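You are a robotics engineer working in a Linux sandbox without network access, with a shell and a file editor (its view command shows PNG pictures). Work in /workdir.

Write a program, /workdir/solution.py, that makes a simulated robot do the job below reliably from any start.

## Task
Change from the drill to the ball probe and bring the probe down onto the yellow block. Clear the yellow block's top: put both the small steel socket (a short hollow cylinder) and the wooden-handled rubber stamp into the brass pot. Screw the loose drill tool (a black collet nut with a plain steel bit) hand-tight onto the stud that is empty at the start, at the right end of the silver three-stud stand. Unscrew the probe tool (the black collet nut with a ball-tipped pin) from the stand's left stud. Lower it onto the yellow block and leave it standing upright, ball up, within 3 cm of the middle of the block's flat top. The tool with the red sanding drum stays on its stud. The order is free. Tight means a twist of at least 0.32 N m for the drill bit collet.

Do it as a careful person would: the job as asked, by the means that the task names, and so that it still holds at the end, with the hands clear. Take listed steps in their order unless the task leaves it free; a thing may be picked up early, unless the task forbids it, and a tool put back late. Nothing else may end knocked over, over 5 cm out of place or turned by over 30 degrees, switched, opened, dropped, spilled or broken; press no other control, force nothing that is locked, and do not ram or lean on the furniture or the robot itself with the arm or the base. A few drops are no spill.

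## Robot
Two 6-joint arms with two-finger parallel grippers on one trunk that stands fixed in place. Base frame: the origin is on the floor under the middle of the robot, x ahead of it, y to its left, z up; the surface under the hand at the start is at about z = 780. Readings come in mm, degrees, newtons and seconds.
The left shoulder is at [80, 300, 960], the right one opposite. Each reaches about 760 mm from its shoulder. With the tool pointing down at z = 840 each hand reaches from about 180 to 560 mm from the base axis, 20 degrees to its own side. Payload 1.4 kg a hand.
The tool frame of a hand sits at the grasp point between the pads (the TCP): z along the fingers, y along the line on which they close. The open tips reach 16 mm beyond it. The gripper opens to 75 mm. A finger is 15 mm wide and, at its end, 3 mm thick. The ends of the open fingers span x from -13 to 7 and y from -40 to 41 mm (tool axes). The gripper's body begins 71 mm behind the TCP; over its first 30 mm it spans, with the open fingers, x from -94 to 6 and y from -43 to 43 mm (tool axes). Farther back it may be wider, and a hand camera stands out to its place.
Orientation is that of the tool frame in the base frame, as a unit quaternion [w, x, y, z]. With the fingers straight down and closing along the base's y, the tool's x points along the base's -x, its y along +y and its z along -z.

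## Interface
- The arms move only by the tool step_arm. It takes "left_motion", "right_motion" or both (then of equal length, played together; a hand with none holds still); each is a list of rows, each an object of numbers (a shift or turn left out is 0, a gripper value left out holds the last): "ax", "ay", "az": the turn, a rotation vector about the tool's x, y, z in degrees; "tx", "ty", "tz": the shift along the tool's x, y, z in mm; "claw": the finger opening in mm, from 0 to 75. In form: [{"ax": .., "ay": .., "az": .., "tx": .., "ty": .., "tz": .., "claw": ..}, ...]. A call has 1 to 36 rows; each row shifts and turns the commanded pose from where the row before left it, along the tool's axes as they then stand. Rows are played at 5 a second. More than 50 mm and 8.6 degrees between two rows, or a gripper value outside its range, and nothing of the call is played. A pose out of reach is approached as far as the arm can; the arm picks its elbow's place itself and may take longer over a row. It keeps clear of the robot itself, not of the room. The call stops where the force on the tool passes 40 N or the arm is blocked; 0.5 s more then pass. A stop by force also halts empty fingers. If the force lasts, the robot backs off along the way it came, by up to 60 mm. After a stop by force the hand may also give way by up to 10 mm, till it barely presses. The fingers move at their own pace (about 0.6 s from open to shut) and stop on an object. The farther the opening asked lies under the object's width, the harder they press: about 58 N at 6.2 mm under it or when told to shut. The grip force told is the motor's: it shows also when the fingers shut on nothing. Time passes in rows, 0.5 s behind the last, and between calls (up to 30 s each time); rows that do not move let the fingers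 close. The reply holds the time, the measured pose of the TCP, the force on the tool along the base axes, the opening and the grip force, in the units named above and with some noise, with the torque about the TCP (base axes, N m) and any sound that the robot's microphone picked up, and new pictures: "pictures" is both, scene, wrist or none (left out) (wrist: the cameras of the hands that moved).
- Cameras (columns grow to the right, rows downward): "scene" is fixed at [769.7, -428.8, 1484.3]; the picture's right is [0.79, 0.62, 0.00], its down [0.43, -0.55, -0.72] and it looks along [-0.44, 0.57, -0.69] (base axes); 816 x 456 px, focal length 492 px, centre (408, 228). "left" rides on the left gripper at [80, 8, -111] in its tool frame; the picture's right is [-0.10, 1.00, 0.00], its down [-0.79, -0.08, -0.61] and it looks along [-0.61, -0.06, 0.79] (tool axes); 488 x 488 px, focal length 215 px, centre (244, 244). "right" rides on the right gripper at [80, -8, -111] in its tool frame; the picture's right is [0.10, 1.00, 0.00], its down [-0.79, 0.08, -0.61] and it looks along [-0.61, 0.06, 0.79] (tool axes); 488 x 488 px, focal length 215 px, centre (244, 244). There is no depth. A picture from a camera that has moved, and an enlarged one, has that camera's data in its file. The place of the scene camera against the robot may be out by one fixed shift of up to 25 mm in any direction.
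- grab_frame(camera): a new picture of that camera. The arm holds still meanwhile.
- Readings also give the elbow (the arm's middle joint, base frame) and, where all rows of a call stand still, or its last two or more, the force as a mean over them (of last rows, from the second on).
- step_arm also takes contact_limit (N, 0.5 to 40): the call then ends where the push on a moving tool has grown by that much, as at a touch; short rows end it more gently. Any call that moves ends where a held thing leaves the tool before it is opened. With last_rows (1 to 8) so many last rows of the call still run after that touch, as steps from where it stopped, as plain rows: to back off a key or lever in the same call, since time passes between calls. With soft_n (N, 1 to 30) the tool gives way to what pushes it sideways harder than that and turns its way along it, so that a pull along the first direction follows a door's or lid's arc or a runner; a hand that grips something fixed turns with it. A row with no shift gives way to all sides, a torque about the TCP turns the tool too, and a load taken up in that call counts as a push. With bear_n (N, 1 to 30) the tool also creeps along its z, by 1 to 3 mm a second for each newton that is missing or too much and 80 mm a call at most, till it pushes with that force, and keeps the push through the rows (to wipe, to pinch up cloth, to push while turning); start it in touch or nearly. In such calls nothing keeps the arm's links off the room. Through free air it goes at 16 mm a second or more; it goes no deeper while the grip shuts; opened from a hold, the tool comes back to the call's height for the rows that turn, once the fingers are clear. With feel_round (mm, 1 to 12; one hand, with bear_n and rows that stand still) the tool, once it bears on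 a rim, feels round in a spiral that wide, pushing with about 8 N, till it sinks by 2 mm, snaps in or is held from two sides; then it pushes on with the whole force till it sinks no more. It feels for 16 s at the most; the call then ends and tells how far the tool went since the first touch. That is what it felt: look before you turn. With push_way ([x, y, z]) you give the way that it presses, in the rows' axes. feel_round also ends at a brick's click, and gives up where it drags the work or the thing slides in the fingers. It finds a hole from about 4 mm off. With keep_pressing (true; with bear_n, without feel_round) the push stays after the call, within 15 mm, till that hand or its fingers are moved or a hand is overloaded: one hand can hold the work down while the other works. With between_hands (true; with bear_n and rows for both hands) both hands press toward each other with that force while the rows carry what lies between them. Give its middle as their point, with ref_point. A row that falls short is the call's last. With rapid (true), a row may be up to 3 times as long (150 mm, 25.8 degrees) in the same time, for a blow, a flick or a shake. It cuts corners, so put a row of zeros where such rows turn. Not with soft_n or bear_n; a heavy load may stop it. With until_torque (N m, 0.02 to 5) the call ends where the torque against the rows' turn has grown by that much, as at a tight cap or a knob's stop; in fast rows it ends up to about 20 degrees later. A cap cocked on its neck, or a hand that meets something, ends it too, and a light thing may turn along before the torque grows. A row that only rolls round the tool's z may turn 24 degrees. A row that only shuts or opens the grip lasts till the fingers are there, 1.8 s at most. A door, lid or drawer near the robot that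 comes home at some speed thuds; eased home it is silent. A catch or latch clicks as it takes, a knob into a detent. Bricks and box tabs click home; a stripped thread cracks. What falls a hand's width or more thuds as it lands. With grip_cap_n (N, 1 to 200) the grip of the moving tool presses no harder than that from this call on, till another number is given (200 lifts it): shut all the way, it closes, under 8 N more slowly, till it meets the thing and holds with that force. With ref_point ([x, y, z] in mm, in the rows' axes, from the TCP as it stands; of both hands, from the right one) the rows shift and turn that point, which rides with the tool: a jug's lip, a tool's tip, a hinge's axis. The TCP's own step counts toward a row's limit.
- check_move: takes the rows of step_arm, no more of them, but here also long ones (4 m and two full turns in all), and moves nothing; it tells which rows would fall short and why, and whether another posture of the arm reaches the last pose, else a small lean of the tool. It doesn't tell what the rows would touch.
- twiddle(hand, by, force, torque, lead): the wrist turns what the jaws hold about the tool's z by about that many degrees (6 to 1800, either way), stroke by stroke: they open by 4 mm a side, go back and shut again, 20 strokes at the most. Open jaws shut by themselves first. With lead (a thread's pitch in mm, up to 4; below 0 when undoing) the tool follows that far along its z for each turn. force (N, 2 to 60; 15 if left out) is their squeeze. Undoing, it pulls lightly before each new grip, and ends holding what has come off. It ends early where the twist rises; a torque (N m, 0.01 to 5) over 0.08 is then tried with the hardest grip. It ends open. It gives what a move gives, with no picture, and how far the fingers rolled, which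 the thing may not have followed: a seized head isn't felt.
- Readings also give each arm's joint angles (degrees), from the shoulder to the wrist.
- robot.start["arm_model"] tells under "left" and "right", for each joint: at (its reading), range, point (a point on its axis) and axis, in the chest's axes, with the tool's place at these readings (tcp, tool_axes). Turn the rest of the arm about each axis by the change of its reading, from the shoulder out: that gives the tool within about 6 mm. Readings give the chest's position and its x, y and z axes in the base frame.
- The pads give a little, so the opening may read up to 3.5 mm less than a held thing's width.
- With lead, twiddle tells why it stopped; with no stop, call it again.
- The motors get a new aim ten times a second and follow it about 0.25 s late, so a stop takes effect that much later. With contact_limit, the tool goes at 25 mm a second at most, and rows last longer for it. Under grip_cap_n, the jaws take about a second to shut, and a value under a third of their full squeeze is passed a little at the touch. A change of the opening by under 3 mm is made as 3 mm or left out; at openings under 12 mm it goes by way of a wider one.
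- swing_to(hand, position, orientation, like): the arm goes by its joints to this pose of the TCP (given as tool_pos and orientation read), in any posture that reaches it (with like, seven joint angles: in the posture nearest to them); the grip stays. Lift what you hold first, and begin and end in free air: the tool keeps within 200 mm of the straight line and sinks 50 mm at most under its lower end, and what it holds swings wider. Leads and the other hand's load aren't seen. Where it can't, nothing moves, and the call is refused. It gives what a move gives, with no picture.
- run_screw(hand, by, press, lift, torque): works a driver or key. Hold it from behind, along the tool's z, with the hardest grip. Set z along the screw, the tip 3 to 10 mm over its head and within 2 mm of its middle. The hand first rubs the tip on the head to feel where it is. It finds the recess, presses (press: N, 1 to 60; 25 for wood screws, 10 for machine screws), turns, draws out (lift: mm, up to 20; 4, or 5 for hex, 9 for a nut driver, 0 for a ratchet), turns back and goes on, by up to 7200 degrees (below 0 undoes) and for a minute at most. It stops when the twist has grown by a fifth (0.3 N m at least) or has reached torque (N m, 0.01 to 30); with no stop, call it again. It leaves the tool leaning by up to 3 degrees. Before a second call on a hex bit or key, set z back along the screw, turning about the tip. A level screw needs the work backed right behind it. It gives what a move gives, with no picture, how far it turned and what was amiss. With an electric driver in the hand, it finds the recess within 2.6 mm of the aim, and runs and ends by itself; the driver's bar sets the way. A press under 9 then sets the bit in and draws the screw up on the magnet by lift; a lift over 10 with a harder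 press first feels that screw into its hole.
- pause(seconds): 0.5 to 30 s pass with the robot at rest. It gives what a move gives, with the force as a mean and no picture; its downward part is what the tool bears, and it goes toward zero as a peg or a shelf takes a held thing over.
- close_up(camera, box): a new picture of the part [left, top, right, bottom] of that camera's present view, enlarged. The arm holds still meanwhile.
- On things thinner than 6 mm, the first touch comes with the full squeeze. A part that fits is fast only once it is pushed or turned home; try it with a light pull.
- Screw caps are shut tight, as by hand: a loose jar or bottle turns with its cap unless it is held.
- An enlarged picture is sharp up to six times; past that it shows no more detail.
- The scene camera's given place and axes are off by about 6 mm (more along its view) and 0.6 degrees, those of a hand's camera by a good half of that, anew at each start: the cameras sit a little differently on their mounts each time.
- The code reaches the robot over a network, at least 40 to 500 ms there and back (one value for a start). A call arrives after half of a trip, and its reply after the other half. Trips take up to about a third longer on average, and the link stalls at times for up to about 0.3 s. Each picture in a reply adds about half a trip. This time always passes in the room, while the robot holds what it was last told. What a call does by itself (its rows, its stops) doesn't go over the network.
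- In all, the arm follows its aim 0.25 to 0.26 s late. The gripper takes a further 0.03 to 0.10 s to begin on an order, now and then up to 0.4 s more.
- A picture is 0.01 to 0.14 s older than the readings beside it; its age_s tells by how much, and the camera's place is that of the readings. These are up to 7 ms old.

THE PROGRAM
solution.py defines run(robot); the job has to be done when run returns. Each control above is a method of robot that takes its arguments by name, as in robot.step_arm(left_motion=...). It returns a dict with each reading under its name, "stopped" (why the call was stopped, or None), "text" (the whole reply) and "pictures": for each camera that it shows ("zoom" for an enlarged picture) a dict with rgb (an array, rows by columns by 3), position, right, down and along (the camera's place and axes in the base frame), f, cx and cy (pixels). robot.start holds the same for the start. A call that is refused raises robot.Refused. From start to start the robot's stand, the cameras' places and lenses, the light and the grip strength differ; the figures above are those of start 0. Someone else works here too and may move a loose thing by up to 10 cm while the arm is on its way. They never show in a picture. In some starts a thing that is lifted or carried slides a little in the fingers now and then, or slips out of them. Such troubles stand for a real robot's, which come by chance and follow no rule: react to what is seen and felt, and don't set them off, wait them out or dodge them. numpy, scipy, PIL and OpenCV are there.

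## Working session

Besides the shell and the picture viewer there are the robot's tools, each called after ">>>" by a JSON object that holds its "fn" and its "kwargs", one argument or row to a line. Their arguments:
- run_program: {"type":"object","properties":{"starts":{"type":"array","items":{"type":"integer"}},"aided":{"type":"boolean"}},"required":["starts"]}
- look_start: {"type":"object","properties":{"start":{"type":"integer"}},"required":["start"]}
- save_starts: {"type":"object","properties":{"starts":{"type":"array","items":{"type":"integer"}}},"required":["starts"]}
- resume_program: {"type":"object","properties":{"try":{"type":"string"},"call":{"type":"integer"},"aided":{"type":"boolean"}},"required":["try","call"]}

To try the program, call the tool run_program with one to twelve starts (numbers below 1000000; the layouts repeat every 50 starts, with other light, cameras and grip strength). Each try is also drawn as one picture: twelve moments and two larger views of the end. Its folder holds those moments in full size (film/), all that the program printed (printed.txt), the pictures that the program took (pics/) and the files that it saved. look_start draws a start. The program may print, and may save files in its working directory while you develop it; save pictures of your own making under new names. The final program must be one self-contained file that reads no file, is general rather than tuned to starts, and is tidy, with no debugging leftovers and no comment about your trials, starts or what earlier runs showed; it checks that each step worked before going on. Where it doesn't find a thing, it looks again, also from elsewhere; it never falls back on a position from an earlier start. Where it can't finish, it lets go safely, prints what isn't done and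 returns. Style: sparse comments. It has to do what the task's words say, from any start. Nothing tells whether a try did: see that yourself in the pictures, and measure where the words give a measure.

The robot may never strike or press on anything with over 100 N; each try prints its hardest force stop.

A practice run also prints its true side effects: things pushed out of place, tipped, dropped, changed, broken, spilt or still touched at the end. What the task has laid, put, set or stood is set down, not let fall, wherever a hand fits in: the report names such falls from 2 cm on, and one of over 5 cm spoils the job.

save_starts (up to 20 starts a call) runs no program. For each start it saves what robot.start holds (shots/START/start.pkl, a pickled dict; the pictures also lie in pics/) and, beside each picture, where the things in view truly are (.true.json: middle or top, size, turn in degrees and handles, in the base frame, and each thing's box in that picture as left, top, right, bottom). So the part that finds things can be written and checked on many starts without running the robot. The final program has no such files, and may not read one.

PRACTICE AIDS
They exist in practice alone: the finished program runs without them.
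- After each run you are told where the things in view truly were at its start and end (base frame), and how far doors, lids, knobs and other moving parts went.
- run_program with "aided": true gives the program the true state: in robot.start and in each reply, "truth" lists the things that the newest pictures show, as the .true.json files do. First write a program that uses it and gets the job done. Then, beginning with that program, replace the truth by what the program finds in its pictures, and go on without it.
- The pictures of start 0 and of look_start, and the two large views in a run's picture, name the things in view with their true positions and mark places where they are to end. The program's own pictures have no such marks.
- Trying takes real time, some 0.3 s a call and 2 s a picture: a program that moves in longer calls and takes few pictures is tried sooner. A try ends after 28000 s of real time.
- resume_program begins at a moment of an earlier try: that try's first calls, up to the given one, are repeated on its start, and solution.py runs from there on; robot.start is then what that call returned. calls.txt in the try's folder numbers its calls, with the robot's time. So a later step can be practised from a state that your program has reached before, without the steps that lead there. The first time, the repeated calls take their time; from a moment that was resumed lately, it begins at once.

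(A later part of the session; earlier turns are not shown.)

```bash
cd /workdir; sed -n 800,1160p dev/core.py
```

```text
# ---------------------------------------------------------------- the work place

SEEN = 0.5


def ring_spots(*circles):
    return np.vstack([Lathe.circle(r, z, 99)[0] for r, z in circles])


def lying(radius, at, widths, step):
    """Stance of a round thing on its side, with the pads at that height of its axis."""
    spots = np.array([(x, y, 1.5 * radius) for x in (-6, -2, 2, 6) for y in (-2, 2)], float)
    return Stance(spots, max(radius, 10.5), widths, range(0, 360, step), Pose((-at, 0, radius), turn(90 * Y)))


class Cell:
    """The robot and what is known of the things in front of it."""

    def __init__(self, robot):
        self.robot, self.reading = robot, dict(robot.start)
        self.scene, self.scene_shift = View(self.reading["pictures"]["scene"]), np.zeros(3)
        self.arms = self.left, self.right = Arm(self, "left"), Arm(self, "right")
        studs = [(STUD, k * STUD_PITCH * Y) for k in (-1, 0, 1)]
        self.stand = Thing("stand", [PLATE, *studs, (DRUM, NUT_SEAT * Z)], [BRICK], [Stance(ring_spots((4, NUT_SEAT + 60)))])
        self.stud = Thing("stud", [(STUD, -NUT_SEAT * Z)], [STEEL], [Stance(ring_spots((8, -14)))])
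        self.probe = Thing("probe tool", [PROBE], [BLACK, DARK], [Stance(ring_spots((17, 6)), 13, {None: 41.5})])
        self.drill = Thing("drill tool", [DRILL], [BLACK, DARK], [Stance(ring_spots((13, 10)), 13, {None: 41.5})])
        self.pot = Thing("brass pot", [POT], [BRASS], [Stance(ring_spots((25, 20), (25, 60)))])
        self.socket = Thing("socket", [SOCKET], [STEEL], [Stance(ring_spots((4, 28)), 17, {None: 17.8}),
                                                          lying(8.9, 14, {0: 17.8, 90: 28, 180: 17.8, 270: 28}, 20)])
        wood = np.vstack([ring_spots((8, 62)), [(0, y, 10) for y in range(-24, 25, 6)]])
        self.stamp = Thing("stamp", STAMP, [WOOD], [Stance(wood, 62, {None: 31.5}, range(0, 180, 12))], pad=(-4, 0, 5))
        self.block, self.top, self.rim = None, None, None
        self.threaded, self.unscrewed, self.surveys = False, False, 0

    def call(self, control, **arguments):
        reply = getattr(self.robot, control)(**arguments)
        self.reading.update(reply)
        return reply

    def other(self, arm):
        return self.left if arm is self.right else self.right

    def things(self):
        known = self.stand, self.probe, self.drill, self.pot, self.socket, self.stamp, self.block
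        return [t for t in known if t and t.pose and not t.lost and all(arm.held is not t for arm in self.arms)]

    def others(self, thing):
        return [other for other in self.things() if other not in (thing, self.block)]

    def picture(self, camera, wide, point, reach):
        if point is not None:
            half = wide.extent / 2 * np.clip(2 * reach * wide.scale(point) / wide.extent[1], 1 / 6, 1)
            middle = np.clip(wide.project(point), half, wide.extent - half)
            corners = np.r_[middle - half, middle + half].round().astype(int).tolist()
            if half[1] < 0.46 * wide.extent[1]:
                return self.call("close_up", camera=camera, box=corners)["pictures"]["zoom"]
        return self.call("grab_frame", camera=camera)["pictures"][camera]

    def look(self, point, reach):
        """A picture from the scene camera."""
        view = View(self.picture("scene", self.scene, point - self.scene_shift, reach))
        view.pose = view.pose + self.scene_shift
        return view

    def seat(self, k):
        return self.stand.pose @ Pose((0, k * STUD_PITCH, NUT_SEAT))

    def find_stand(self, view):
        """The stand's pose in a view, with the probe tool still on it, and the information of that fit; or None."""
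        if self.stand.pose:
            cells, yaws = grid(self.stand.pose.p, 60, 5), bearing(self.stand.pose.R[:, 0]) + np.arange(-9, 10, 3)
        else:
            cells, yaws = grid(view.cast(view.c - (0, 100), Pose(TABLE * Z)), 350, 5), range(-32, 33, 4)
        full = Thing("stand", [*self.stand.parts, (PROBE, STUD_PITCH * Y + NUT_SEAT * Z)], stances=self.stand.stances)
        places = np.array([(*xy, TABLE + dz) for xy in cells for dz in (-14, 0, 14)])
        attitudes = [Pose(R=turn(Z * yaw)) for yaw in yaws]
        share, pose, info = detect(full, view, places, attitudes, 7, [30] * 3 + [6] * 3, colour=self.stand.colours)[0]
        return (pose, info) if share > SEEN else None

    def sight_stand(self, arm, goal, point=None):
        """Takes a picture and, if it shows the stand, recalibrates on it."""
        arm.travel(goal)
        arm.calibrate_mount()
        view = arm.look(point, 190)
        if not (found := self.find_stand(view)):
            return False
        pose, info = found
        spread = np.linalg.inv(info / 10 + 1e-6 * np.eye(6)) + np.diag([1.5] * 3 + [0.25] * 3) ** 2
        arm.fixes.append((arm.joints, view.pose.inv @ pose, np.linalg.cholesky(np.linalg.inv(spread)).T))
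        self.calibrate(self.stand.pose or pose)
        return True

    def calibrate(self, guess):
        """Solves for the stand's place and both arms' errors so that all sightings agree."""
        def stand(x):
            return Pose((*x[:2], TABLE), turn(Z * x[2]))

        def misses(x):
            rows = []
            for arm, error in zip(self.arms, x[3:].reshape(2, 9)):
                rows.append(error / (0.6, 0.8, 1, 2, 2, 3.5, 4, 4, 5))
                rows += [weight @ stand(x).twist_to(arm.forward(q, error)[0] @ arm.mount @ seen)
                         for q, seen, weight in arm.fixes]
            return np.concatenate(rows)

        x = least_squares(misses, np.r_[guess.p[:2], bearing(guess.R[:, 0]), self.left.error, self.right.error]).x
        self.left.error, self.right.error = x[3:].reshape(2, 9)
        self.stand.pose = stand(x)
        self.probe.pose = self.seat(1)

    def survey(self):
        """Calibrates each arm on the stand and gives views of the bench behind it."""
        views, aside = [], (0, -14, 14)[self.surveys % 3]
        self.surveys += 1
        for arm in self.arms:
            arm.calibrate_mount()
            if arm.pose.p[2] < TABLE + 150:
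                arm.line(arm.above(arm.pose + -40 * X, 60), 30)
            points = [np.array([x, y, TABLE]) for x, y in ((500, 0), (450, 150), (450, -150), (620, 0))]
            if self.stand.pose:
                points.insert(0, self.stand.pose.p + 30 * Z)
            if not any(self.sight_stand(arm, arm.viewpoint(point, 360, 32, aside)) for point in points):
                raise Trouble("the stand was not found")
            point = self.stand.pose.p + 30 * Z
            self.sight_stand(arm, arm.viewpoint(point, 270, 42, aside - 10 * arm.sign), point)
            point = self.stand.pose @ (130, 0, 20)
            self.sight_stand(arm, arm.viewpoint(point, 350, 48 - abs(aside) / 2, aside))
            views.append((arm, arm.joints, arm.look(point + 40 * X, 230)))
            arm.park()
        if found := self.find_stand(self.look(self.stand.pose.p, 250)):
            self.scene_shift = self.scene_shift + self.stand.pose.p - found[0].p
        for arm, q, view in views:
            view.blockers[0].pose = arm.forward(q)[0]
            view.pose = view.blockers[0].pose @ arm.mount
        return [view for *_, view in views]

    def find_block(self, views):
        """Finds the block's top as the plane on which its black ring agrees between the two views."""
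        rings = [ring_pixels(view, self.things()) for view in views]
        if min(map(len, rings)) < 300:
            return False
        middle = np.mean([view.cast(ring, Pose((TABLE + 55) * Z)).mean(0) for view, ring in zip(views, rings)], axis=0)
        trees = [cKDTree(ring) for ring in rings]

        def plane(x):
            return Pose((*middle[:2], x[0]), turn((*x[1:], 0)))

        def gaps(x):
            return np.concatenate([trees[1 - k].query(views[1 - k].project(views[k].cast(rings[k][::5], plane(x))))[0] for k in (0, 1)])

        guesses = itertools.product(TABLE + np.arange(20, 110, 4.0), (-4, 0, 4), (0,))
        best = minimize(lambda x: np.log1p(gaps(x) ** 2 / 4).mean(), min(guesses, key=lambda x: gaps(x).clip(max=8).mean()), method="Powell")
        top, agree = plane(best.x), gaps(best.x) < 2
        if agree.mean() < 0.6:
            return False
        ring = top.inv @ np.vstack([view.cast(ring[::5], top) for view, ring in zip(views, rings)])[agree]
        outline = cv2.convexHull(ring[:, :2].astype(np.float32))
        moments = cv2.moments(outline)
        centre = np.array([moments["m10"], moments["m01"], 0]) / moments["m00"]
        self.top, self.rim = top @ Pose(centre), outline[:, 0] - centre[:2].astype(np.float32)
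        edge = cv2.approxPolyDP(self.rim, 2, True)[:, 0]
        corners = [self.top @ np.c_[edge + unit(edge) * wider, np.full(len(edge), z)] for wider, z in ((16, 0), (32, -15), (38, -70))]
        self.block = Thing("yellow block", [Hull(np.vstack(corners))], pose=Pose())
        return True

    def inside_ring(self, point):
        return cv2.pointPolygonTest(self.rim, (self.top.inv @ point)[:2].tolist(), True)

    def in_pot(self, pose):
        return bool(self.pot.pose) and norm((pose.p - self.pot.pose.p)[:2]) < POT.radius - 5

    def on_stand(self, pose):
        return any(norm(pose.p - self.seat(k).p) < 12 for k in (-1, 1))

    def grounds(self, thing, near, reach, step):
        """The surfaces on which a thing may rest, each with its places around a point."""
        def places(plane):
            return plane @ np.pad(grid(plane.inv @ near, reach, step), ((0, 0), (0, 1)))

        def over_block(P):
            return np.array([self.inside_ring(p) for p in P])

        table = Pose(TABLE * Z)
        yield table, (P := places(table))[over_block(P) < -35]
        if thing is not self.pot:
            yield self.top, (P := places(self.top))[over_block(P) > -15]
        if self.pot.pose and thing in (self.socket, self.stamp):
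            floor = self.pot.pose + (POT_FLOOR if thing is self.socket else STAMP_SEAT) * Z
            yield floor, (P := places(floor))[norm(P - floor.p) < 29]

    def spot(self, thing, view, near, reach, stances):
        """Where a view may show the thing, as (share, pose, stance), the best first."""
        matches, before = [], thing.stance
        for stance in stances:
            thing.rest(stance)
            step = float(np.clip(reach / 25, 1.5, thing.size / 7))
            for plane, places in self.grounds(thing, near, reach, step):
                others = self.others(thing) + [self.block] * (plane is not self.top)
                attitudes = [Pose(R=plane.R @ turn(Z * yaw)) for yaw in stance.yaws]
                sd = [15, 15, 1, 1, 1, 15 if len(attitudes) > 1 else 0.01]
                if len(places):
                    found = detect(thing, view, places, attitudes, step, sd, others, thing.colours, count=6, shown=0.7)
                    matches += [(share, pose, stance) for share, pose, _ in found if share > 0.3 and (
                        self.in_pot(pose) or all(other.distance(pose @ thing.skin) > -4 for other in self.others(thing)))]
        thing.rest(before)
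        return sorted(matches, key=lambda match: -match[0])

    def refind(self, thing, view, pose, reach, depth=2.5):
        """The share of the thing's outline that a view shows within reach of a pose, and its pose there."""
        step = max(1.5, reach / 12)
        places = np.array([(*xy, dz) for xy in grid((0, 0), reach, step) for dz in (-1.6 * depth, 0, 1.6 * depth)])
        turns = len(thing.stance.yaws) > 1
        attitudes = [pose @ Pose(R=turn(Z * yaw)) for yaw in (range(-36, 37, 12) if turns else [0])]
        tilt = 0.01 if self.on_stand(pose) else 1
        sd = [8, 8, depth, tilt, tilt, 15 if turns else 0.01]
        others = [other for other in self.others(thing) if other is not self.stand or not self.on_stand(pose)]
        return detect(thing, view, places, attitudes, step, sd, others, guesses=[pose], count=5)[0][:2]


# ---------------------------------------------------------------- the job

ASIDES = range(-48, 49, 12)
THREAD, PITCH = 5.5, 1.5
TIGHT = 0.62


def holding(place, thing, heading, tilt):
    """Hand pose with the pads on a thing that stands at a place."""
    R = swing(Z, place.axis) @ aimed(heading, tilt)
    return Pose(place @ (thing.stance.height * Z) - R @ thing.pad, R)


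class Job(Cell):
    def take_stock(self):
        views = self.survey()
        if not self.find_block(views):
            raise Trouble("the yellow block was not found")
        for thing, near, reach in ((self.stamp, self.top.p, 140), (self.socket, self.top.p, 140),
                                   (self.pot, self.stand.pose.p, 400), (self.drill, self.stand.pose.p, 350)):
            matches = [match for view in views for match in self.spot(thing, view, near, reach, thing.stances[:1])]
            thing.pose = max([(SEEN, None), *matches], key=lambda match: match[0])[1]

    def sight(self, arm, thing, reach):
        """Looks at a thing from where the hand is and updates its pose."""
        share, pose = self.refind(thing, arm.look(thing.pose @ thing.centre, thing.size + reach), thing.pose, reach)
        thing.lost = share <= SEEN
        thing.pose = thing.pose if thing.lost else pose
        return not thing.lost

    def confirm(self, arm, thing, reach):
        before = thing.pose.p
        if not self.sight(arm, thing, reach) or norm(thing.pose.p - before) > 20:
            raise Moved(f"the {thing.name} was not where it had been")

    def sight_on_stand(self, arm, thing, place):
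        """Corrects the stand's place by a close look at a stud or at the tool on it."""
        share, pose = self.refind(thing, arm.look(place @ thing.centre, thing.size + 18), place, 14, 2)
        if share <= SEEN:
            raise Trouble(f"the {thing.name} does not show on the stand")
        self.stand.pose = self.stand.pose + (pose.p - place.p)

    def offset_on_stud(self, arm):
        """How far the held nut, resting on the right stud, is off its middle; both are measured in one picture."""
        view = arm.look(self.seat(-1).p, 32)
        view.blockers.remove(self.drill)
        self.drill.pose = fit(self.drill, self.drill.pose, view, [3, 3, 0.3, 1, 1, 0.01])[0]
        arm.grip = arm.pose.inv @ self.drill.pose
        guess = Pose((*self.seat(-1).p[:2], self.drill.pose.p[2] - THREAD), self.stand.pose.R)
        seat = fit(self.stud, guess, view, [3, 3, 0.1] + [0.01] * 3, [self.drill])[0]
        self.stand.pose = self.stand.pose + (seat.p - self.seat(-1).p)
        return (self.drill.pose.p - seat.p) * (1, 1, 0)

    def check_grip(self, arm):
        """Measures how the held thing sits in the fingers."""
        thing = arm.held
        view = arm.look_in_hand(arm.grip @ thing.centre, thing.size + 14)
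        loose = 6 if thing is self.stamp else 1.5
        sd = [4, 1, 4, loose, 6, loose]
        pose, share, _ = fit(thing, arm.grip, view, sd, reaches=(5, 4, 3, 2, 1.2, 0.8))
        if share < SEEN + 0.2:
            places = np.array([(x, 0, z) for x, z in grid((0, 4), 18, 2)])
            attitudes = [arm.grip.turned_about(thing.pad, lean * Y) for lean in range(-32, 33, 8)]
            share, pose, _ = detect(thing, view, places, attitudes, 2, sd, guesses=[pose])[0]
        if share > SEEN:
            arm.grip = pose

    def cameras(self, arm, point, distance, zenith):
        """Ways to take a picture of a place, each from somewhere else."""
        for eye, aside in (arm, 0), (arm, 30), (self.other(arm), 0):
            with suppress(Trouble):
                eye.travel(eye.viewpoint(point, distance, zenith, aside * arm.sign))
                yield eye.look
        for eye in self.arms:
            eye.park()
        yield self.look

    def find(self, thing, look, near, reach):
        """Searches a picture for the thing and tests the best matches on enlarged ones."""
        tested = []
        for _, pose, stance in self.spot(thing, look(near, reach + thing.size), near, reach, thing.stances):
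            if len(tested) < 4 and not any(norm(pose.p - at) < 10 and stance is other for *_, other, at in tested):
                thing.rest(stance)
                view = look(pose @ thing.centre, thing.size + 15)
                tested.append((*self.refind(thing, view, pose, 10, 5 if self.in_pot(pose) else 2.5), stance, pose.p))
        share, pose, stance, _ = max(tested, key=lambda match: match[0], default=(0, None, thing.stance, None))
        thing.rest(stance)
        if share > SEEN + 0.1:
            thing.pose, thing.lost = pose, False
        return share > SEEN + 0.1

    def search(self, arm, thing):
        """Looks for a thing whose place is not known, with every camera if need be."""
        if thing.pose and not thing.lost:
            return
        near = thing.pose.p if thing.pose else self.top.p if thing in (self.socket, self.stamp) else self.seat(-2).p
        near = np.r_[near[:2], TABLE + 30]
        if thing is not self.pot and self.pot.pose and norm((near - self.pot.pose.p)[:2]) < POT.radius + 10:
            inside = self.pot.pose.p + 30 * Z
            if any(self.find(thing, look, inside, 32) for look in self.cameras(arm, inside, 230, 4)):
                return
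        elif arm.away and self.find(thing, arm.look, near, 120):
            return
        for look, reach in zip(self.cameras(arm, near, 300, 30), (160, 200, 250, 400)):
            if self.find(thing, look, near, reach):
                return
        raise Trouble(f"the {thing.name} was not found")

    # ------------------------------------------------------------ picking and placing

    def grasp_for(self, arm, thing, place, least=0, most=65):
        """Cost, hand pose, heading, tilt and width of the steepest free grasp, or None."""
        natural, candidates = arm.heading_to(place.p), []
        for way, width in thing.stance.widths.items():
            asides = ASIDES if way is None else [wrap(bearing(place.R[:, 0]) + way - natural)]
            candidates += [(tilt + 0.15 * abs(aside), holding(place, thing, natural + aside, tilt), natural + aside, tilt, width)
                           for tilt in range(least, most + 1, 5) for aside in asides if abs(aside) < 100]
        return arm.choose(candidates, max(thing.stance.widths.values()) + 18, [thing])

    def close_on(self, arm, thing):
        arm.claw(0)
        if abs(arm.opening - thing.width) > 4:
            arm.claw(thing.width + 18)
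            raise Trouble(f"the fingers missed the {thing.name}")

    def pick(self, arm, thing, least=0, most=65):
        """Grips and lifts a thing, with the hand tilted within those bounds."""
        if not (plan := self.grasp_for(arm, thing, thing.pose, least, most)):
            raise Trouble(f"the {thing.name} is out of reach")
        first, (heading, tilt, thing.width) = thing.pose, plan[2:]

        def grasp():
            return holding(thing.pose, thing, heading + first.twist_to(thing.pose)[5] * (not thing.standing), tilt)

        arm.travel(arm.above(grasp(), thing.headroom), thing.width + 22)
        self.confirm(arm, thing, 30)
        arm.line(grasp() + 18 * Z, 10)
        arm.settle(grasp() + 15 * Z, 2, 3)
        self.confirm(arm, thing, 10)
        arm.sink(grasp())
```

```bash
cd /workdir; sed -n 1160,1490p dev/core.py
```

```text
        arm.sink(grasp())
        self.close_on(arm, thing)
        arm.held, arm.grip, arm.source = thing, arm.pose.inv @ thing.pose, thing.pose
        arm.line(arm.pose + 22 * Z, 6)
        self.check_grip(arm)

    def release(self, arm, wider, rise):
        thing, arm.held = arm.held, None
        thing.pose = arm.pose @ arm.grip
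        arm.claw(arm.opening + wider)
        arm.through([arm.pose + 8 * Z, *(arm.above(arm.pose, up) for up in np.arange(16, rise, 12))])

    def touch_down(self, arm, way):
        made, lag = arm.feel(-way, 10)
        if made >= way:
            raise Trouble(f"the {arm.held.name} met no surface")
        arm.ease(min(lag, 12))

    def set_down(self, arm, place):
        """Stands the held thing on a place and sees that it stands there."""
        thing, natural = arm.held, arm.heading_to(place.p)
        if any(other.distance(place @ thing.skin) < 2 for other in self.others(thing)):
            raise Trouble(f"something is in the way of the {thing.name}")

        def plan():
            candidates = []
            for aside, lean in itertools.product(ASIDES, (0, 5, 10)):
                pose = arm.upright(place, natural + aside)
                candidates.append((0.15 * abs(aside) + 8 * lean, pose.turned_about(place.p, -lean * pose.R @ Y) + lean / 4 * Z))
            if not (best := arm.choose(candidates, thing.width + 14)):
                raise Trouble(f"the {thing.name} cannot be set down at {place.p.round()}")
            return best[1]

        arm.travel(arm.above(plan(), 32))
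        self.check_grip(arm)
        goal = plan()
        arm.line(goal + 21 * Z, 6)
        arm.settle(goal + 19 * Z, 3, 3)
        self.touch_down(arm, 38)
        self.release(arm, 16, thing.headroom)
        self.confirm(arm, thing, 15)

    # ------------------------------------------------------------ threads

    def sweep(self, arm, thing, seat):
        """The rising headings of the longest free stroke around a seat."""
        natural = arm.heading_to(seat.p)
        runs = [[]]
        for heading in natural + np.arange(-104, 105, 8):
            if arm.choose([(0, arm.upright(seat, heading))], thing.width + 14, [thing], 32):
                runs[-1].append(heading)
            else:
                runs.append([])
        run = max(runs, key=len)
        if len(run) < 6:
            raise Trouble(f"there is no room to turn the {thing.name}")
        return sorted(sorted(run, key=lambda heading: abs(heading - natural))[:16])

    def stroke(self, arm, seat, headings, **options):
        """Turns the hand around a seat from where it is to the last heading."""
        sense = np.sign(headings[-1] - headings[0])
        ahead = [heading for heading in headings if sense * (heading - arm.heading) > 3]
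        return arm.through([arm.upright(seat, heading) for heading in ahead or headings[-1:]], **options)

    def grip_on_stud(self, arm, thing, k, heading):
        def over(height):
            return arm.upright(self.seat(k) + height * Z, heading)

        thing.pose = self.seat(k)
        arm.travel(arm.above(over(0), 90), thing.width + 22)
        self.sight_on_stand(arm, thing, self.seat(k))
        arm.line(over(14), 10)
        self.sight_on_stand(arm, thing, self.seat(k))
        arm.line(over(0), 5)
        arm.settle(over(0), 1.5)
        thing.pose = self.seat(k)
        self.close_on(arm, thing)

    def regrip(self, arm, thing, seat, headings):
        arm.claw(thing.width + 16)
        self.stroke(arm, seat, headings[::-1])
        arm.settle(arm.upright(seat, headings[0]), 1.5, 3)
        self.close_on(arm, thing)

    def comes_off(self, arm, pressed=0.0):
        """Pulls lightly at the gripped nut and tells whether it comes along."""
        risen, lag = arm.feel(9, 16 + pressed, 11 + pressed)
        if risen < 9:
            arm.line(arm.pose + (pressed - lag - risen) * Z)
        return risen >= 9

    def unscrew(self, arm, thing, k, headings):
        height = 0.0
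        for _ in range(36):
            self.stroke(arm, self.seat(k) + height * Z, headings)
            height = min(THREAD, height + PITCH * (headings[-1] - headings[0]) / 360)
            if self.comes_off(arm):
                arm.held = thing
                return
            self.regrip(arm, thing, self.seat(k) + height * Z, headings)
        raise Trouble(f"the {thing.name} did not come off")

    def start_thread(self, arm, headings):
        """Sets the nut on the right stud and turns it till it holds against a pull."""
        def over(height):
            return arm.upright(self.seat(-1) + height * Z, headings[0])

        arm.travel(over(32))
        arm.settle(over(24), 2.5, 3)
        self.check_grip(arm)
        self.sight_on_stand(arm, self.stud, self.seat(-1))
        for _ in range(8):
            arm.line(over(THREAD + 6), 5)
            arm.settle(over(THREAD + 4), 1.2, 4)
            lag = arm.feel(-16, 7)[1]
            for _ in range(3):
                offset = self.offset_on_stud(arm)
                if norm(offset) < 1.2 or norm(offset) > 5:
                    break
                arm.line(arm.pose + -offset)
            if norm(offset) < 2:
                self.stroke(arm, self.seat(-1) + THREAD * Z, headings[:11])
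                if not self.comes_off(arm, lag):
                    return arm.ease(lag)
            else:
                arm.line(arm.pose + (lag + 6) * Z)
        raise Trouble("the nut did not catch the thread")

    def tighten(self, arm):
        """Turns on in small steps till the twist, the joints' friction included, is well over what is asked."""
        twists = [0.0]
        while len(twists) < 16 and min(twists[-2:]) < TIGHT:
            arm.through([arm.pose.turned_about(arm.pose @ arm.grip.p, -2.5 * Z)])
            twists.append(arm.reads("moment")[2])
        return min(twists[-2:]) >= TIGHT

    def mount_drill(self):
        arm, drill = self.right, self.drill
        if not self.threaded and arm.held is not drill:
            self.search(arm, drill)
            self.pick(arm, drill, 20)
        headings, height = self.sweep(arm, drill, self.seat(-1))[::-1], 0.0
        if self.threaded:
            self.threaded, drill.lost = False, True
            self.grip_on_stud(arm, drill, -1, headings[0])
        else:
            self.start_thread(arm, headings)
            height = THREAD
        self.threaded, arm.held, drill.pose, drill.lost = True, None, self.seat(-1), False
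        for _ in range(36):
            stopped = self.stroke(arm, self.seat(-1) + height * Z, headings, until_torque=0.25)
            height = max(0, height - PITCH * (headings[0] - arm.heading) / 360)
            self.regrip(arm, drill, self.seat(-1) + height * Z, headings)
            if stopped and self.tighten(arm):
                break
        else:
            raise Trouble("the drill tool did not come tight")
        if height > THREAD / 2:
            self.unscrew(arm, drill, -1, headings[::-1])
            self.threaded = False
            raise Trouble("the nut jammed on the thread")
        arm.claw(drill.width + 18)
        arm.line(arm.above(arm.pose, 85))
        self.sight_on_stand(arm, drill, self.seat(-1))

    def move_probe(self):
        arm, probe = self.left, self.probe
        if self.unscrewed and arm.held is not probe:
            self.search(arm, probe)
            if norm(probe.pose.p - self.top.p) < 15 and self.sight(arm, probe, 15):
                return
        if arm.held is not probe:
            if not (plan := self.grasp_for(arm, probe, self.top, 20)):
                raise Trouble("there is no room for the probe tool on the block")
            if self.unscrewed:
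                self.pick(arm, probe, plan[3])
            else:
                arm.grip = holding(Pose(), probe, 0, plan[3]).inv
                headings = self.sweep(arm, probe, self.seat(1))
                self.grip_on_stud(arm, probe, 1, headings[0])
                self.unscrew(arm, probe, 1, headings)
                self.unscrewed = True
                self.check_grip(arm)
        self.set_down(arm, self.top)
        if norm(probe.pose.p - self.top.p) > 15:
            raise Trouble("the probe tool stands off the block's middle")

    # ------------------------------------------------------------ the pot

    def pass_over(self, thing, least, most):
        """The left hand moves a thing along the block to where the right hand gets at it."""
        foot = thing.skin[thing.skin[:, 2] < 5][:, :2].max()
        places = [self.top @ Pose((*xy, 0)) for xy in grid((0, 0), 140, 12)]
        places = [place for place in places if self.inside_ring(place.p) > max(foot - 8, 14)
                  and self.left.gap(place.p + np.outer((10, 30), Z), [thing, self.block]) > min(foot + 10, 35)]
        for place in sorted(places, key=lambda place: norm(place.p - self.right.points[0]))[:30]:
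            if self.grasp_for(self.right, thing, place, least, most):
                if self.left.held is thing:
                    return self.set_down(self.left, place)
                plans = [[self.grasp_for(self.left, thing, pose, tilt, tilt) for pose in (place, thing.pose)] for tilt in range(20, 66, 5)]
                if plans := [(max(a[0], b[0]), a[3]) for a, b in plans if a and b]:
                    self.pick(self.left, thing, min(plans)[1], min(plans)[1])
                    return self.set_down(self.left, place)
        raise Trouble(f"the {thing.name} cannot be passed to the right hand")

    def socket_release(self, arm):
        """The hand pose that has the socket lowest in the pot and near its far wall."""
        load, natural = arm.grip @ self.socket.skin, arm.heading_to(self.pot.pose.p)
        body = np.vstack([load, arm.body(arm.opening + 6)])
        for drop in range(0, 70, 3):
            candidates = []
            for tilt, aside, out in itertools.product(range(20, 66, 3), (-12, 0, 12), range(8, 25, 4)):
                R = aimed(natural + aside, tilt)
                spot = self.pot.pose.p + turn(Z * (natural + aside)) @ (out * X)
                pose = Pose(spot - (load @ R.T).mean(0) * (1, 1, 0) + (POT_FLOOR + drop - (load @ R.T)[:, 2].min()) * Z, R)
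                gap = min(thing.distance(pose @ body) for thing in (self.pot, self.stamp) if thing.pose)
                if gap > 3.5:
                    candidates.append((-4 * gap - 0.8 * out, pose))
            if best := arm.choose(candidates, arm.opening + 6, [self.pot], 60):
                return best[1]
        raise Trouble("the pot is out of reach")

    def stamp_release(self, arm):
        """The hand pose that stands the stamp in the pot's taper."""
        natural, candidates = arm.heading_to(self.pot.pose.p), []
        place = self.pot.pose + STAMP_SEAT * Z
        for aside, lean in itertools.product(range(-36, 37, 6), (0, 4, 8)):
            pose = arm.upright(place, natural + aside)
            candidates.append((0.1 * abs(aside) + 4 * lean, pose.turned_about(place.p, -lean * pose.R @ Y)))
        if not (best := arm.choose(candidates, self.stamp.width + 10, rise=75)):
            raise Trouble("the pot is out of reach")
        return best[1]

    def fetch(self, thing):
        """Gets a thing into the right hand, at a tilt with which that hand reaches into the pot."""
        arm, over = self.right, self.pot.pose + 100 * Z
        least = next((tilt for tilt in range(20, 60, 5)
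                      if arm.solve(holding(over, thing, arm.heading_to(over.p), tilt), 19) is not None), 60)
        least, most = (least, 60) if thing is self.stamp else ((least - 10) * thing.standing, 55)
        if self.left.held is thing or not self.grasp_for(arm, thing, thing.pose, least, most):
            self.pass_over(thing, least, most)
        self.pick(arm, thing, least, most)

    def put_in_pot(self, thing):
        arm, pot = self.right, self.pot
        self.search(arm, pot)
        if thing not in (arm.held, self.left.held):
            self.search(arm, thing)
            if self.in_pot(thing.pose):
                return
        if arm.held is not thing:
            self.fetch(thing)
        release = self.stamp_release if thing is self.stamp else self.socket_release

        def over_rim(pose, gap):
            return arm.above(pose, pot.pose.p[2] + POT.top + gap - (pose @ arm.grip @ thing.skin)[:, 2].min())

        arm.travel(over_rim(release(arm), 30))
        self.check_grip(arm)
        self.confirm(arm, pot, 25)
        goal = release(arm)
        arm.line(over_rim(goal, 12), 8)
        arm.settle(over_rim(goal, 8), 2, 3)
        self.confirm(arm, pot, 8)
        goal = release(arm)
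        arm.settle(over_rim(goal, 4), 1.5)
        if thing is self.stamp:
            arm.line(goal + 22 * Z, 6)
            self.touch_down(arm, 52)
        else:
            arm.line(goal + 6 * Z, 6)
            arm.settle(goal, 2, 3)
        self.release(arm, 10 if thing is self.stamp else 5, 110)
        thing.lost = True
        self.sight(arm, pot, 15)
        self.search(arm, pot)
        self.search(arm, thing)
        if not self.in_pot(thing.pose):
            raise Trouble(f"the {thing.name} is not in the pot")

    # ------------------------------------------------------------ attempts

    def back_off(self):
        for arm in self.arms:
            if arm.away:
                if not arm.held:
                    arm.claw(arm.opening + 18)
                arm.line(arm.above(arm.pose, min(60, TABLE + 160 - arm.pose.p[2])), 10)

    def let_go(self):
        """Sets down what a hand still holds: where it came from, else on the block."""
        for arm in filter(lambda arm: arm.held, self.arms):
            for place in [arm.source] * bool(arm.source) + [self.top @ Pose((*xy, 0)) for xy in grid((0, 0), 50, 25)]:
                with suppress(Trouble):
                    if arm.held:
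                        self.set_down(arm, place)

    def attempt(self, step, *arguments):
        """Runs a step till it works; gives the last trouble if it never does."""
        patience, reason = 10, None
        while patience > 0:
            try:
                step(*arguments)
                return None
            except Exception as trouble:
                patience, reason = patience - (1 if isinstance(trouble, Moved) else 2), trouble
            with suppress(Trouble, self.robot.Refused):
                self.back_off()
        return reason


def run(robot):
    job = Job(robot)
    drill = "screw the drill tool onto the right stud", job.mount_drill
    socket = "put the socket into the pot", job.put_in_pot, job.socket
    stamp = "put the stamp into the pot", job.put_in_pot, job.stamp
    probe = "stand the probe tool on the block", job.move_probe
    unready, troubles = job.attempt(job.take_stock), {}
    # The socket gets a second turn, since the stamp may have been in its way.
    for name, *step in drill, socket, stamp, socket, probe:
        if troubles.get(name, True):
            troubles[name] = unready or job.attempt(*step)
            job.attempt(job.let_go)
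    for arm in job.arms:
        job.attempt(arm.park)
    for name, trouble in troubles.items():
        if trouble:
            print(f"Not done: {name} ({trouble}).")
```

```bash
cd /workdir; cat dev/dbg.py; echo ------; cat dev/sol_res.py; echo -----; cat dev/scen.py; echo -----; cat dev/sol_dev.py; echo ----; cat dev/mont.py; cat dev/replay.py
```

```text
"Development wrapper: logs calls, keeps pictures and fits."
import sys, pickle, time, traceback, numpy as np, cv2
import core
from core import *
np.set_printoptions(precision=1,suppress=True,linewidth=220)
LOG=open('log.txt','w',buffering=1)
def log(*a): print(*a,file=LOG)
class Spy:
    def __init__(s,robot):
        s.r=robot; s.start=robot.start; s.Refused=robot.Refused; s.n=0; s.truth={t['name']:t for t in robot.start.get('truth',[])}; s.calls=[]
    def __getattr__(s,name):
        def f(**k):
            r=getattr(s.r,name)(**k); s.n+=1
            for t in r.get('truth',[]): s.truth[t['name']]=t
            h='left' if 'left_motion' in k or k.get('hand')=='left' or k.get('camera')=='left' else 'right'
            rows=k.get(h+'_motion',[]); o={a:b for a,b in k.items() if not a.endswith('motion')}
            ex=[l for l in r['text'].split('\n') if not l.startswith(('left_','right_','time_s','chest','left joints','right joints','(truth','truth'))]
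            if name in('close_up','grab_frame'): log(f'#{s.n} {name} {o}')
            else: log(f"#{s.n} t={r.get('time_s')} {name} {h[0]} n={len(rows)} {[round(x['claw'],1) for x in rows if 'claw' in x] or ''} {o or ''} p={r.get(h+'_tool_pos')} F={r.get(h+'_contact_force')} M={r.get(h+'_moment')} w={r.get(h+'_grip_width')} g={r.get(h+'_grasp_force')}",*([f"STOP {r['stopped']}"] if r['stopped'] else []),*[e[:400] for e in ex])
            s.calls.append((name,k,r))
            return r
        return f
N=[0]
def overlay(view,P,tag):
    im=np.clip(np.exp(view.log)-20,0,255); im=(255*(im/255)**.75).astype(np.uint8)
    for u,v in view.project(P).round().astype(int):
        if 0<=v<im.shape[0] and 0<=u<im.shape[1]: im[v,u]=(0,255,0)
    N[0]+=1; cv2.imwrite(f'fit{N[0]:03d}_{tag}.jpg',im[...,::-1],[1,93])
def show(thing,pose,view,tag=''):
    overlay(view,thing.outline(pose,view.pose.p,.8)[0] if pose else np.zeros((0,3)),thing.name.split()[0]+tag)
_detect=core.detect
def detect(thing,view,*a,**k):
    t=time.process_time(); R=_detect(thing,view,*a,**k); r=R[0]; show(thing,r[1],view)
    log(f'   detect[{N[0]}] {thing.name}{"" if thing.standing else " lying"}',*( [r[1].p,turn_of(r[1].R)] if r[1] else []),'share %.2f'%r[0],'%.1fs'%(time.process_time()-t)); return R
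core.detect=detect
_ff=core.find_fingers
def find_fingers(view,w):
    r=_ff(view,w); log('   fingers',r[0],'%.2f'%r[1]); return r
core.find_fingers=find_fingers
def wrap_run(body):
    def run(robot):
        s=Spy(robot)
        try: body(s)
        except BaseException: log(traceback.format_exc()); print(traceback.format_exc()[-400:])
        finally:
            for n,k,r in s.calls: r.pop('text',None)
            pickle.dump((dict(robot.start),s.calls),open('calls.pkl','wb'))
    return run
_fit=core.fit
def fit(thing,pose,views,*a,**k):
    r=_fit(thing,pose,views,*a,**k)
    if sys._getframe(1).f_code.co_name not in ('detect',):
        show(thing,r[0],views,'fit'); log(f'   fit[{N[0]}] {thing.name}',r[0].p,turn_of(r[0].R),'moved',pose.twist_to(r[0]),'share %.2f'%r[1])
    return r
core.fit=fit
def tr(robot,name):
    t=robot.truth[name]; return {k:t[k] for k in t if k in('centre','yaw','tilt','foot_top_z')}
def save(c,name):
    r,c.robot=c.robot,None; rd=c.reading; c.reading={k:v for k,v in rd.items() if k!='pictures'}
    pickle.dump(c,open(f'{name}.pkl','wb')); c.robot,c.reading=r,rd; log('SAVED',name,'after call',getattr(r,'n',None))
def load(path,robot):
    c=pickle.load(open(path,'rb')); c.robot=robot; c.reading.update(robot.start); return c
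TH='stand probe drill pot socket stamp'.split()
def dump(c,path):
    pk=lambda p: p and (p.p,p.R)
    idx=lambda t: [s is t.stance for s in t.stances].index(True) if hasattr(t,'stances') else 0
    pickle.dump(dict(things={k:(pk(t.pose),t.lost,idx(t),getattr(t,'width',0)) for k in TH for t in [getattr(c,k)]},top=pk(c.top),rim=c.rim,block=c.block.parts[0][0].corners,flags=(c.threaded,c.unscrewed),shift=getattr(c,'scene_shift',np.zeros(3)),
      arms=[(a.error,a.lead,pk(a.mount),a.away,next((k for k in TH if getattr(c,k) is a.held),None),pk(a.grip)) for a in c.arms]),open(path,'wb'))
def restore(run,name,robot):
    class R: pass
    r=R(); r.start=pickle.load(open(f'/workdir/runs/{run}/calls.pkl','rb'))[0]; c=core.Job(r); c.robot=robot; c.reading.update(robot.start)
    d=pickle.load(open(name if '/' in name else f'/workdir/runs/{run}/{name}.pkl','rb')); P=lambda p:p and Pose(*p)
    for k,(p,lost,i,w) in d['things'].items(): t=getattr(c,k); t.pose,t.lost=P(p),lost; t.rest(t.stances[i]); t.width=w
    c.top,c.rim,(c.threaded,c.unscrewed),c.scene_shift=P(d['top']),d['rim'],d['flags'],d['shift']; c.block=Thing('yellow block',[Hull(d['block'])],pose=Pose())
    for a,(e,l,m,aw,h,g) in zip(c.arms,d['arms']): a.error,a.lead,a.mount,a.away,a.held,a.grip=e,l,P(m),aw,h and getattr(c,h),P(g)
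    return c
def trace(cls,name):
    f=getattr(cls,name)
    def g(self,*a,**k):
        if name!='feel': log(f'X> {name}',*[x.name for x in a if isinstance(x,Thing)],*[x for x in a if isinstance(x,(int,float))])
        if name in('put_in_pot','move_probe','mount_drill','pick','set_down','release','search'): dump(self,f'state_{getattr(self.robot,"n",0):03d}.pkl')
        t=time.process_time()
        try: r=f(self,*a,**k)
        except Trouble as e: log(f'X! {name}: {e}'); raise
        except Exception: log('X! BUG',traceback.format_exc()); raise
        if name=='feel' and a[0]>0: return r
        if name in ('comes_off','tighten','offset_on_stud','check_grip','feel'): log('X<',name,np.array(r,float) if r is not None else None)
        if name.endswith('_release'):
            arm=a[0]; log('X<',name,r.p-self.pot.pose.p,'tilt %.0f'%angle(r.axis,-Z),'low %.0f'%((r@arm.grip@arm.held.skin)[:,2].min()-784),'%.1fs'%(time.process_time()-t))
        return r
    setattr(cls,name,g)
for n in 'take_stock mount_drill put_in_pot move_probe pick set_down search pass_over start_thread unscrew grip_on_stud back_off tighten offset_on_stud socket_release stamp_release release let_go stand_up'.split():
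    if hasattr(core.Job,n): trace(core.Job,n)
trace(core.Arm,'feel')
------
import sys; sys.path.insert(0,'/workdir/dev')
from dbg import *
import core, scen
def body(robot):
    run,state,code=scen.pick(robot.start['time_s'])
    job=restore(run,state,robot); exec(code,dict(globals(),job=job))
run=wrap_run(body)
-----
BOTH="print(job.attempt(job.put_in_pot,job.socket)); print(job.attempt(job.put_in_pot,job.stamp))"
S={315.0:('020_start15','state_175',"a=job.right; job.socket.pose=a.pose@a.grip; job.socket.lost=True; a.held=None; job.back_off();"+BOTH),
   371.1:('020_start12','state_204',"job.socket.lost=True;"+BOTH),
   349.9:('020_start16','state_200',"job.release(job.right,5,110); job.socket.lost=True; job.sight(job.right,job.pot,15);"+BOTH)}
def pick(t): return S[min(S,key=lambda k:abs(k-t))]
-----
import sys; sys.path.insert(0,'/workdir/dev')
from dbg import *
import core
run=wrap_run(core.run)
----
import sys
from PIL import Image, ImageDraw
def mont(files,out,cols=4,w=None):
    ims=[Image.open(f).convert('RGB') for f in files]
    if w: ims=[i.resize((w,int(i.height*w/i.width)),Image.LANCZOS) for i in ims]
    W=max(i.width for i in ims);H=max(i.height for i in ims)
    cols=min(cols,len(ims))
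    M=Image.new('RGB',(W*cols,H*((len(ims)+cols-1)//cols)))
    for k,(i,f) in enumerate(zip(ims,files)):
        ImageDraw.Draw(i).text((3,3),f.split('/')[-1][:-4],fill=(0,255,255))
        M.paste(i,((k%cols)*W,(k//cols)*H))
    M.save(out,quality=90)
if __name__=='__main__':
    mont(sys.argv[3:],'/workdir/pics/v.jpg',int(sys.argv[1]),int(sys.argv[2]) or None)
import sys,os; sys.path.insert(0,'/workdir/dev')
import pickle,numpy as np,cv2,time
class End(Exception): pass
class Replay:
    class Refused(Exception): pass
    def __init__(s,run):
        s.start,s.calls=pickle.load(open(f'/workdir/runs/{run}/calls.pkl','rb')); s.i=0
    def __getattr__(s,name):
        def f(**k):
            if s.i>=len(s.calls): raise End()
            n,kk,r=s.calls[s.i]; s.i+=1
            if n!=name: raise End(f'call {s.i}: {n} vs {name}')
            r.setdefault('text',''); return r
        return f
```

```bash
cd /workdir/runs/021_start15; grep -vE "^#.*step_arm" log.txt | cut -c1-170 | head -120; ls | head -50; ls pics | head -50
```

```text
X> back_off
X> put_in_pot socket
X> search brass pot
X> search socket
#4 close_up {'camera': 'right', 'box': [188, 46, 295, 154]}
   detect[1] socket share 0.00 0.0s
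   detect[2] socket share 0.00 0.0s
   detect[3] socket lying share 0.00 0.3s
   detect[4] socket lying share 0.00 0.2s
#6 close_up {'camera': 'right', 'box': [186, 43, 295, 153]}
   detect[5] socket share 0.00 0.0s
   detect[6] socket share 0.00 0.0s
   detect[7] socket lying share 0.00 0.2s
   detect[8] socket lying share 0.00 0.2s
#9 close_up {'camera': 'left', 'box': [205, 53, 286, 135]}
#10 t=332.8 pause r n=0  {'seconds': 0.5} p=[293.3, -365.4, 982.3] F=[1.6, -0.1, 1.2] M=[-0.03, 0.0, -0.07] w=18.0 g=0.0
#11 close_up {'camera': 'left', 'box': [205, 53, 286, 135]}
#12 t=334.4 pause r n=0  {'seconds': 0.5} p=[293.3, -365.4, 982.2] F=[2.3, 0.1, 2.0] M=[-0.02, -0.01, -0.05] w=18.0 g=0.1
#13 close_up {'camera': 'left', 'box': [205, 53, 286, 135]}
#14 t=336.0 pause r n=0  {'seconds': 0.5} p=[293.2, -365.4, 982.2] F=[2.4, 0.4, 1.2] M=[-0.04, -0.03, -0.05] w=18.0 g=0.0
   detect[9] socket share 0.00 0.0s
   detect[10] socket share 0.00 0.0s
   detect[11] socket lying share 0.00 0.0s
   detect[12] socket lying share 0.00 0.0s
#16 close_up {'camera': 'scene', 'box': [234, 352, 370, 428]}
   detect[13] socket share 0.00 0.3s
   detect[14] socket share 0.00 0.2s
   detect[15] socket lying share 0.00 0.3s
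   detect[16] socket lying share 0.00 0.3s
#18 close_up {'camera': 'right', 'box': [97, 24, 367, 295]}
   detect[17] socket [ 649.5 -174.6  780. ] [-0.6  0.  -0. ] share 0.31 0.4s
   detect[18] socket [574.2   7.1 824.2] [4.1 0.5 0. ] share 0.33 0.3s
   detect[19] socket share 0.00 0.0s
   detect[20] socket lying [603.  -50.8 779.9] [  0.    0.1 -59.6] share 0.47 1.5s
   detect[21] socket lying [624.5  57.6 826.9] [ 4.7 -0.5 47.2] share 0.41 0.5s
   detect[22] socket lying share 0.00 0.0s
#19 close_up {'camera': 'right', 'box': [233, 115, 314, 196]}
   detect[23] socket lying [608.8 -45.3 784.1] [  0.1   0.2 -62. ] share 0.36 0.3s
#20 close_up {'camera': 'right', 'box': [138, 117, 220, 198]}
   detect[24] socket lying [ 653.9 -169.   785.6] [ -0.1  -0.2 -84.8] share 0.45 0.3s
#21 close_up {'camera': 'right', 'box': [286, 172, 367, 254]}
   detect[25] socket lying [616.1  48.  833.6] [ 4.7 -0.6 45. ] share 0.40 0.3s
#22 close_up {'camera': 'right', 'box': [284, 142, 366, 224]}
   detect[26] socket [567.1  -0.9 831.6] [3.7 0.2 0. ] share 0.27 0.3s
#24 close_up {'camera': 'right', 'box': [71, 0, 402, 331]}
   detect[27] socket [ 772.1 -199.2  780. ] [ 0.  0. -0.] share 0.38 0.4s
   detect[28] socket [644.8  48.6 826.1] [4.5 0.8 0. ] share 0.35 0.3s
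   detect[29] socket share 0.00 0.0s
   detect[30] socket lying [557.6 -53.3 780. ] [ -1.5   1.  105.5] share 0.64 2.0s
   detect[31] socket lying [537.9  -5.1 823.5] [  3.4   4.1 -79.8] share 0.53 0.6s
   detect[32] socket lying share 0.00 0.0s
#25 close_up {'camera': 'right', 'box': [239, 64, 320, 145]}
   detect[33] socket lying [555.5 -54.3 780.3] [ -3.3   2.4 105.7] share 0.63 0.2s
#26 close_up {'camera': 'right', 'box': [235, 47, 316, 128]}
   detect[34] socket lying [546.1 -57.3 775.8] [ -3.3   2.4 105.8] share 0.62 0.3s
#27 close_up {'camera': 'right', 'box': [137, 113, 218, 195]}
   detect[35] socket lying [ 615.4 -187.7  784.9] [-0.  -0.   0.5] share 0.63 0.2s
#28 close_up {'camera': 'right', 'box': [295, 71, 377, 152]}
   detect[36] socket lying [529.9  -7.7 823.4] [  3.4   4.2 -79.3] share 0.44 0.3s
X> pass_over socket 0 55
X! pass_over: the socket cannot be passed to the right hand
X! put_in_pot: the socket cannot be passed to the right hand
X> back_off
X> put_in_pot socket
X> search brass pot
X> search socket
X> pass_over socket 0 55
X! pass_over: the socket cannot be passed to the right hand
X! put_in_pot: the socket cannot be passed to the right hand
X> back_off
X> put_in_pot socket
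X> search brass pot
X> search socket
X> pass_over socket 0 55
X! pass_over: the socket cannot be passed to the right hand
X! put_in_pot: the socket cannot be passed to the right hand
X> back_off
X> put_in_pot socket
X> search brass pot
X> search socket
X> pass_over socket 0 55
X! pass_over: the socket cannot be passed to the right hand
X! put_in_pot: the socket cannot be passed to the right hand
X> back_off
X> put_in_pot socket
X> search brass pot
X> search socket
X> pass_over socket 0 55
X! pass_over: the socket cannot be passed to the right hand
X! put_in_pot: the socket cannot be passed to the right hand
X> back_off
X> put_in_pot stamp
X> search brass pot
X> search stamp
X> pick stamp 30 60
#40 close_up {'camera': 'right', 'box': [135, 25, 357, 247]}
   detect[37] stamp [574.   89.7 832.8] [ -0.6  -7.7 178.9] share 0.92 0.6s
#42 close_up {'camera': 'right', 'box': [161, 104, 331, 273]}
   detect[38] stamp [575.3  89.4 834. ] [   1.3    7.2 -179.6] share 0.89 0.5s
#47 close_up {'camera': 'right', 'box': [154, 116, 339, 301]}
   fit[39] stamp [40.1 -0.1 48.7] [-146.9  -47.9   61.6] moved [-0.6  0.2  1.2  0.1 -0.1 -0.2] share 0.89
X> stamp_release
X< stamp_release [-6.1 -1.7 82.7] tilt 45 low 13 0.1s
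#49 close_up {'camera': 'right', 'box': [156, 117, 338, 300]}
   fit[40] stamp [40.1  0.  48.7] [-147.   -48.2   61.6] moved [-0.   0.1 -0.   0.  -0.1  0.2] share 0.88
#50 close_up {'camera': 'right', 'box': [147, 0, 364, 216]}
   detect[41] brass pot [ 596.3 -118.2  779. ] [-0.5 -0.  -0. ] share 0.99 0.4s
X> stamp_release
X< stamp_release [-6.3 -1.3 82.7] tilt 45 low 15 0.0s
#53 close_up {'camera': 'right', 'box': [170, 6, 345, 181]}
   detect[42] brass pot [ 595.3 -117.7  778.5] [-0.4  0.3  0. ] share 0.99 0.4s
X> stamp_release
X< stamp_release [-5.9 -1.3 82.7] tilt 45 low 14 0.0s
X< feel [20.3 11.7]
X> release 10 110
#67 close_up {'camera': 'right', 'box': [165, 0, 354, 189]}
   detect[43] brass pot [ 598.7 -118.2  778.9] [-0.5  0.1 -0. ] share 1.00 0.4s
X> search brass pot
X> search stamp
#69 close_up {'camera': 'right', 'box': [151, 7, 336, 192]}
calls.pkl
calls.txt
film
film.png
fit001_socket.jpg
fit002_socket.jpg
fit003_socket.jpg
fit004_socket.jpg
fit005_socket.jpg
fit006_socket.jpg
fit007_socket.jpg
fit008_socket.jpg
fit009_socket.jpg
fit010_socket.jpg
fit011_socket.jpg
fit012_socket.jpg
fit013_socket.jpg
fit014_socket.jpg
fit015_socket.jpg
fit016_socket.jpg
fit017_socket.jpg
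fit018_socket.jpg
fit019_socket.jpg
fit020_socket.jpg
fit021_socket.jpg
fit022_socket.jpg
fit023_socket.jpg
fit024_socket.jpg
fit025_socket.jpg
fit026_socket.jpg
fit027_socket.jpg
fit028_socket.jpg
fit029_socket.jpg
fit030_socket.jpg
fit031_socket.jpg
fit032_socket.jpg
fit033_socket.jpg
fit034_socket.jpg
fit035_socket.jpg
fit036_socket.jpg
fit037_stamp.jpg
fit038_stamp.jpg
fit039_stampfit.jpg
fit040_stampfit.jpg
fit041_brass.jpg
fit042_brass.jpg
fit043_brass.jpg
fit044_stamp.jpg
fit045_stamp.jpg
fit046_stamp.jpg
213_zoom.json
213_zoom.png
216_zoom.json
216_zoom.png
219_zoom.json
219_zoom.png
221_zoom.json
221_zoom.png
223_zoom.json
223_zoom.png
227_zoom.json
227_zoom.png
229_zoom.json
229_zoom.png
230_zoom.json
230_zoom.png
231_zoom.json
231_zoom.png
232_zoom.json
232_zoom.png
233_zoom.json
233_zoom.png
235_zoom.json
235_zoom.png
236_zoom.json
236_zoom.png
237_zoom.json
237_zoom.png
239_zoom.json
239_zoom.png
240_zoom.json
240_zoom.png
254_zoom.json
254_zoom.png
256_zoom.json
256_zoom.png
261_zoom.json
261_zoom.png
263_zoom.json
263_zoom.png
264_zoom.json
264_zoom.png
267_zoom.json
267_zoom.png
282_zoom.json
282_zoom.png
284_zoom.json
284_zoom.png
285_zoom.json
285_zoom.png
```

```bash
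cd /workdir/dev; python mont.py 3 488 ../runs/021_start15/fit00{1,5,9}_socket.jpg ../runs/021_start15/fit0{13,33,35}_socket.jpg
```

```text
(no output)
```

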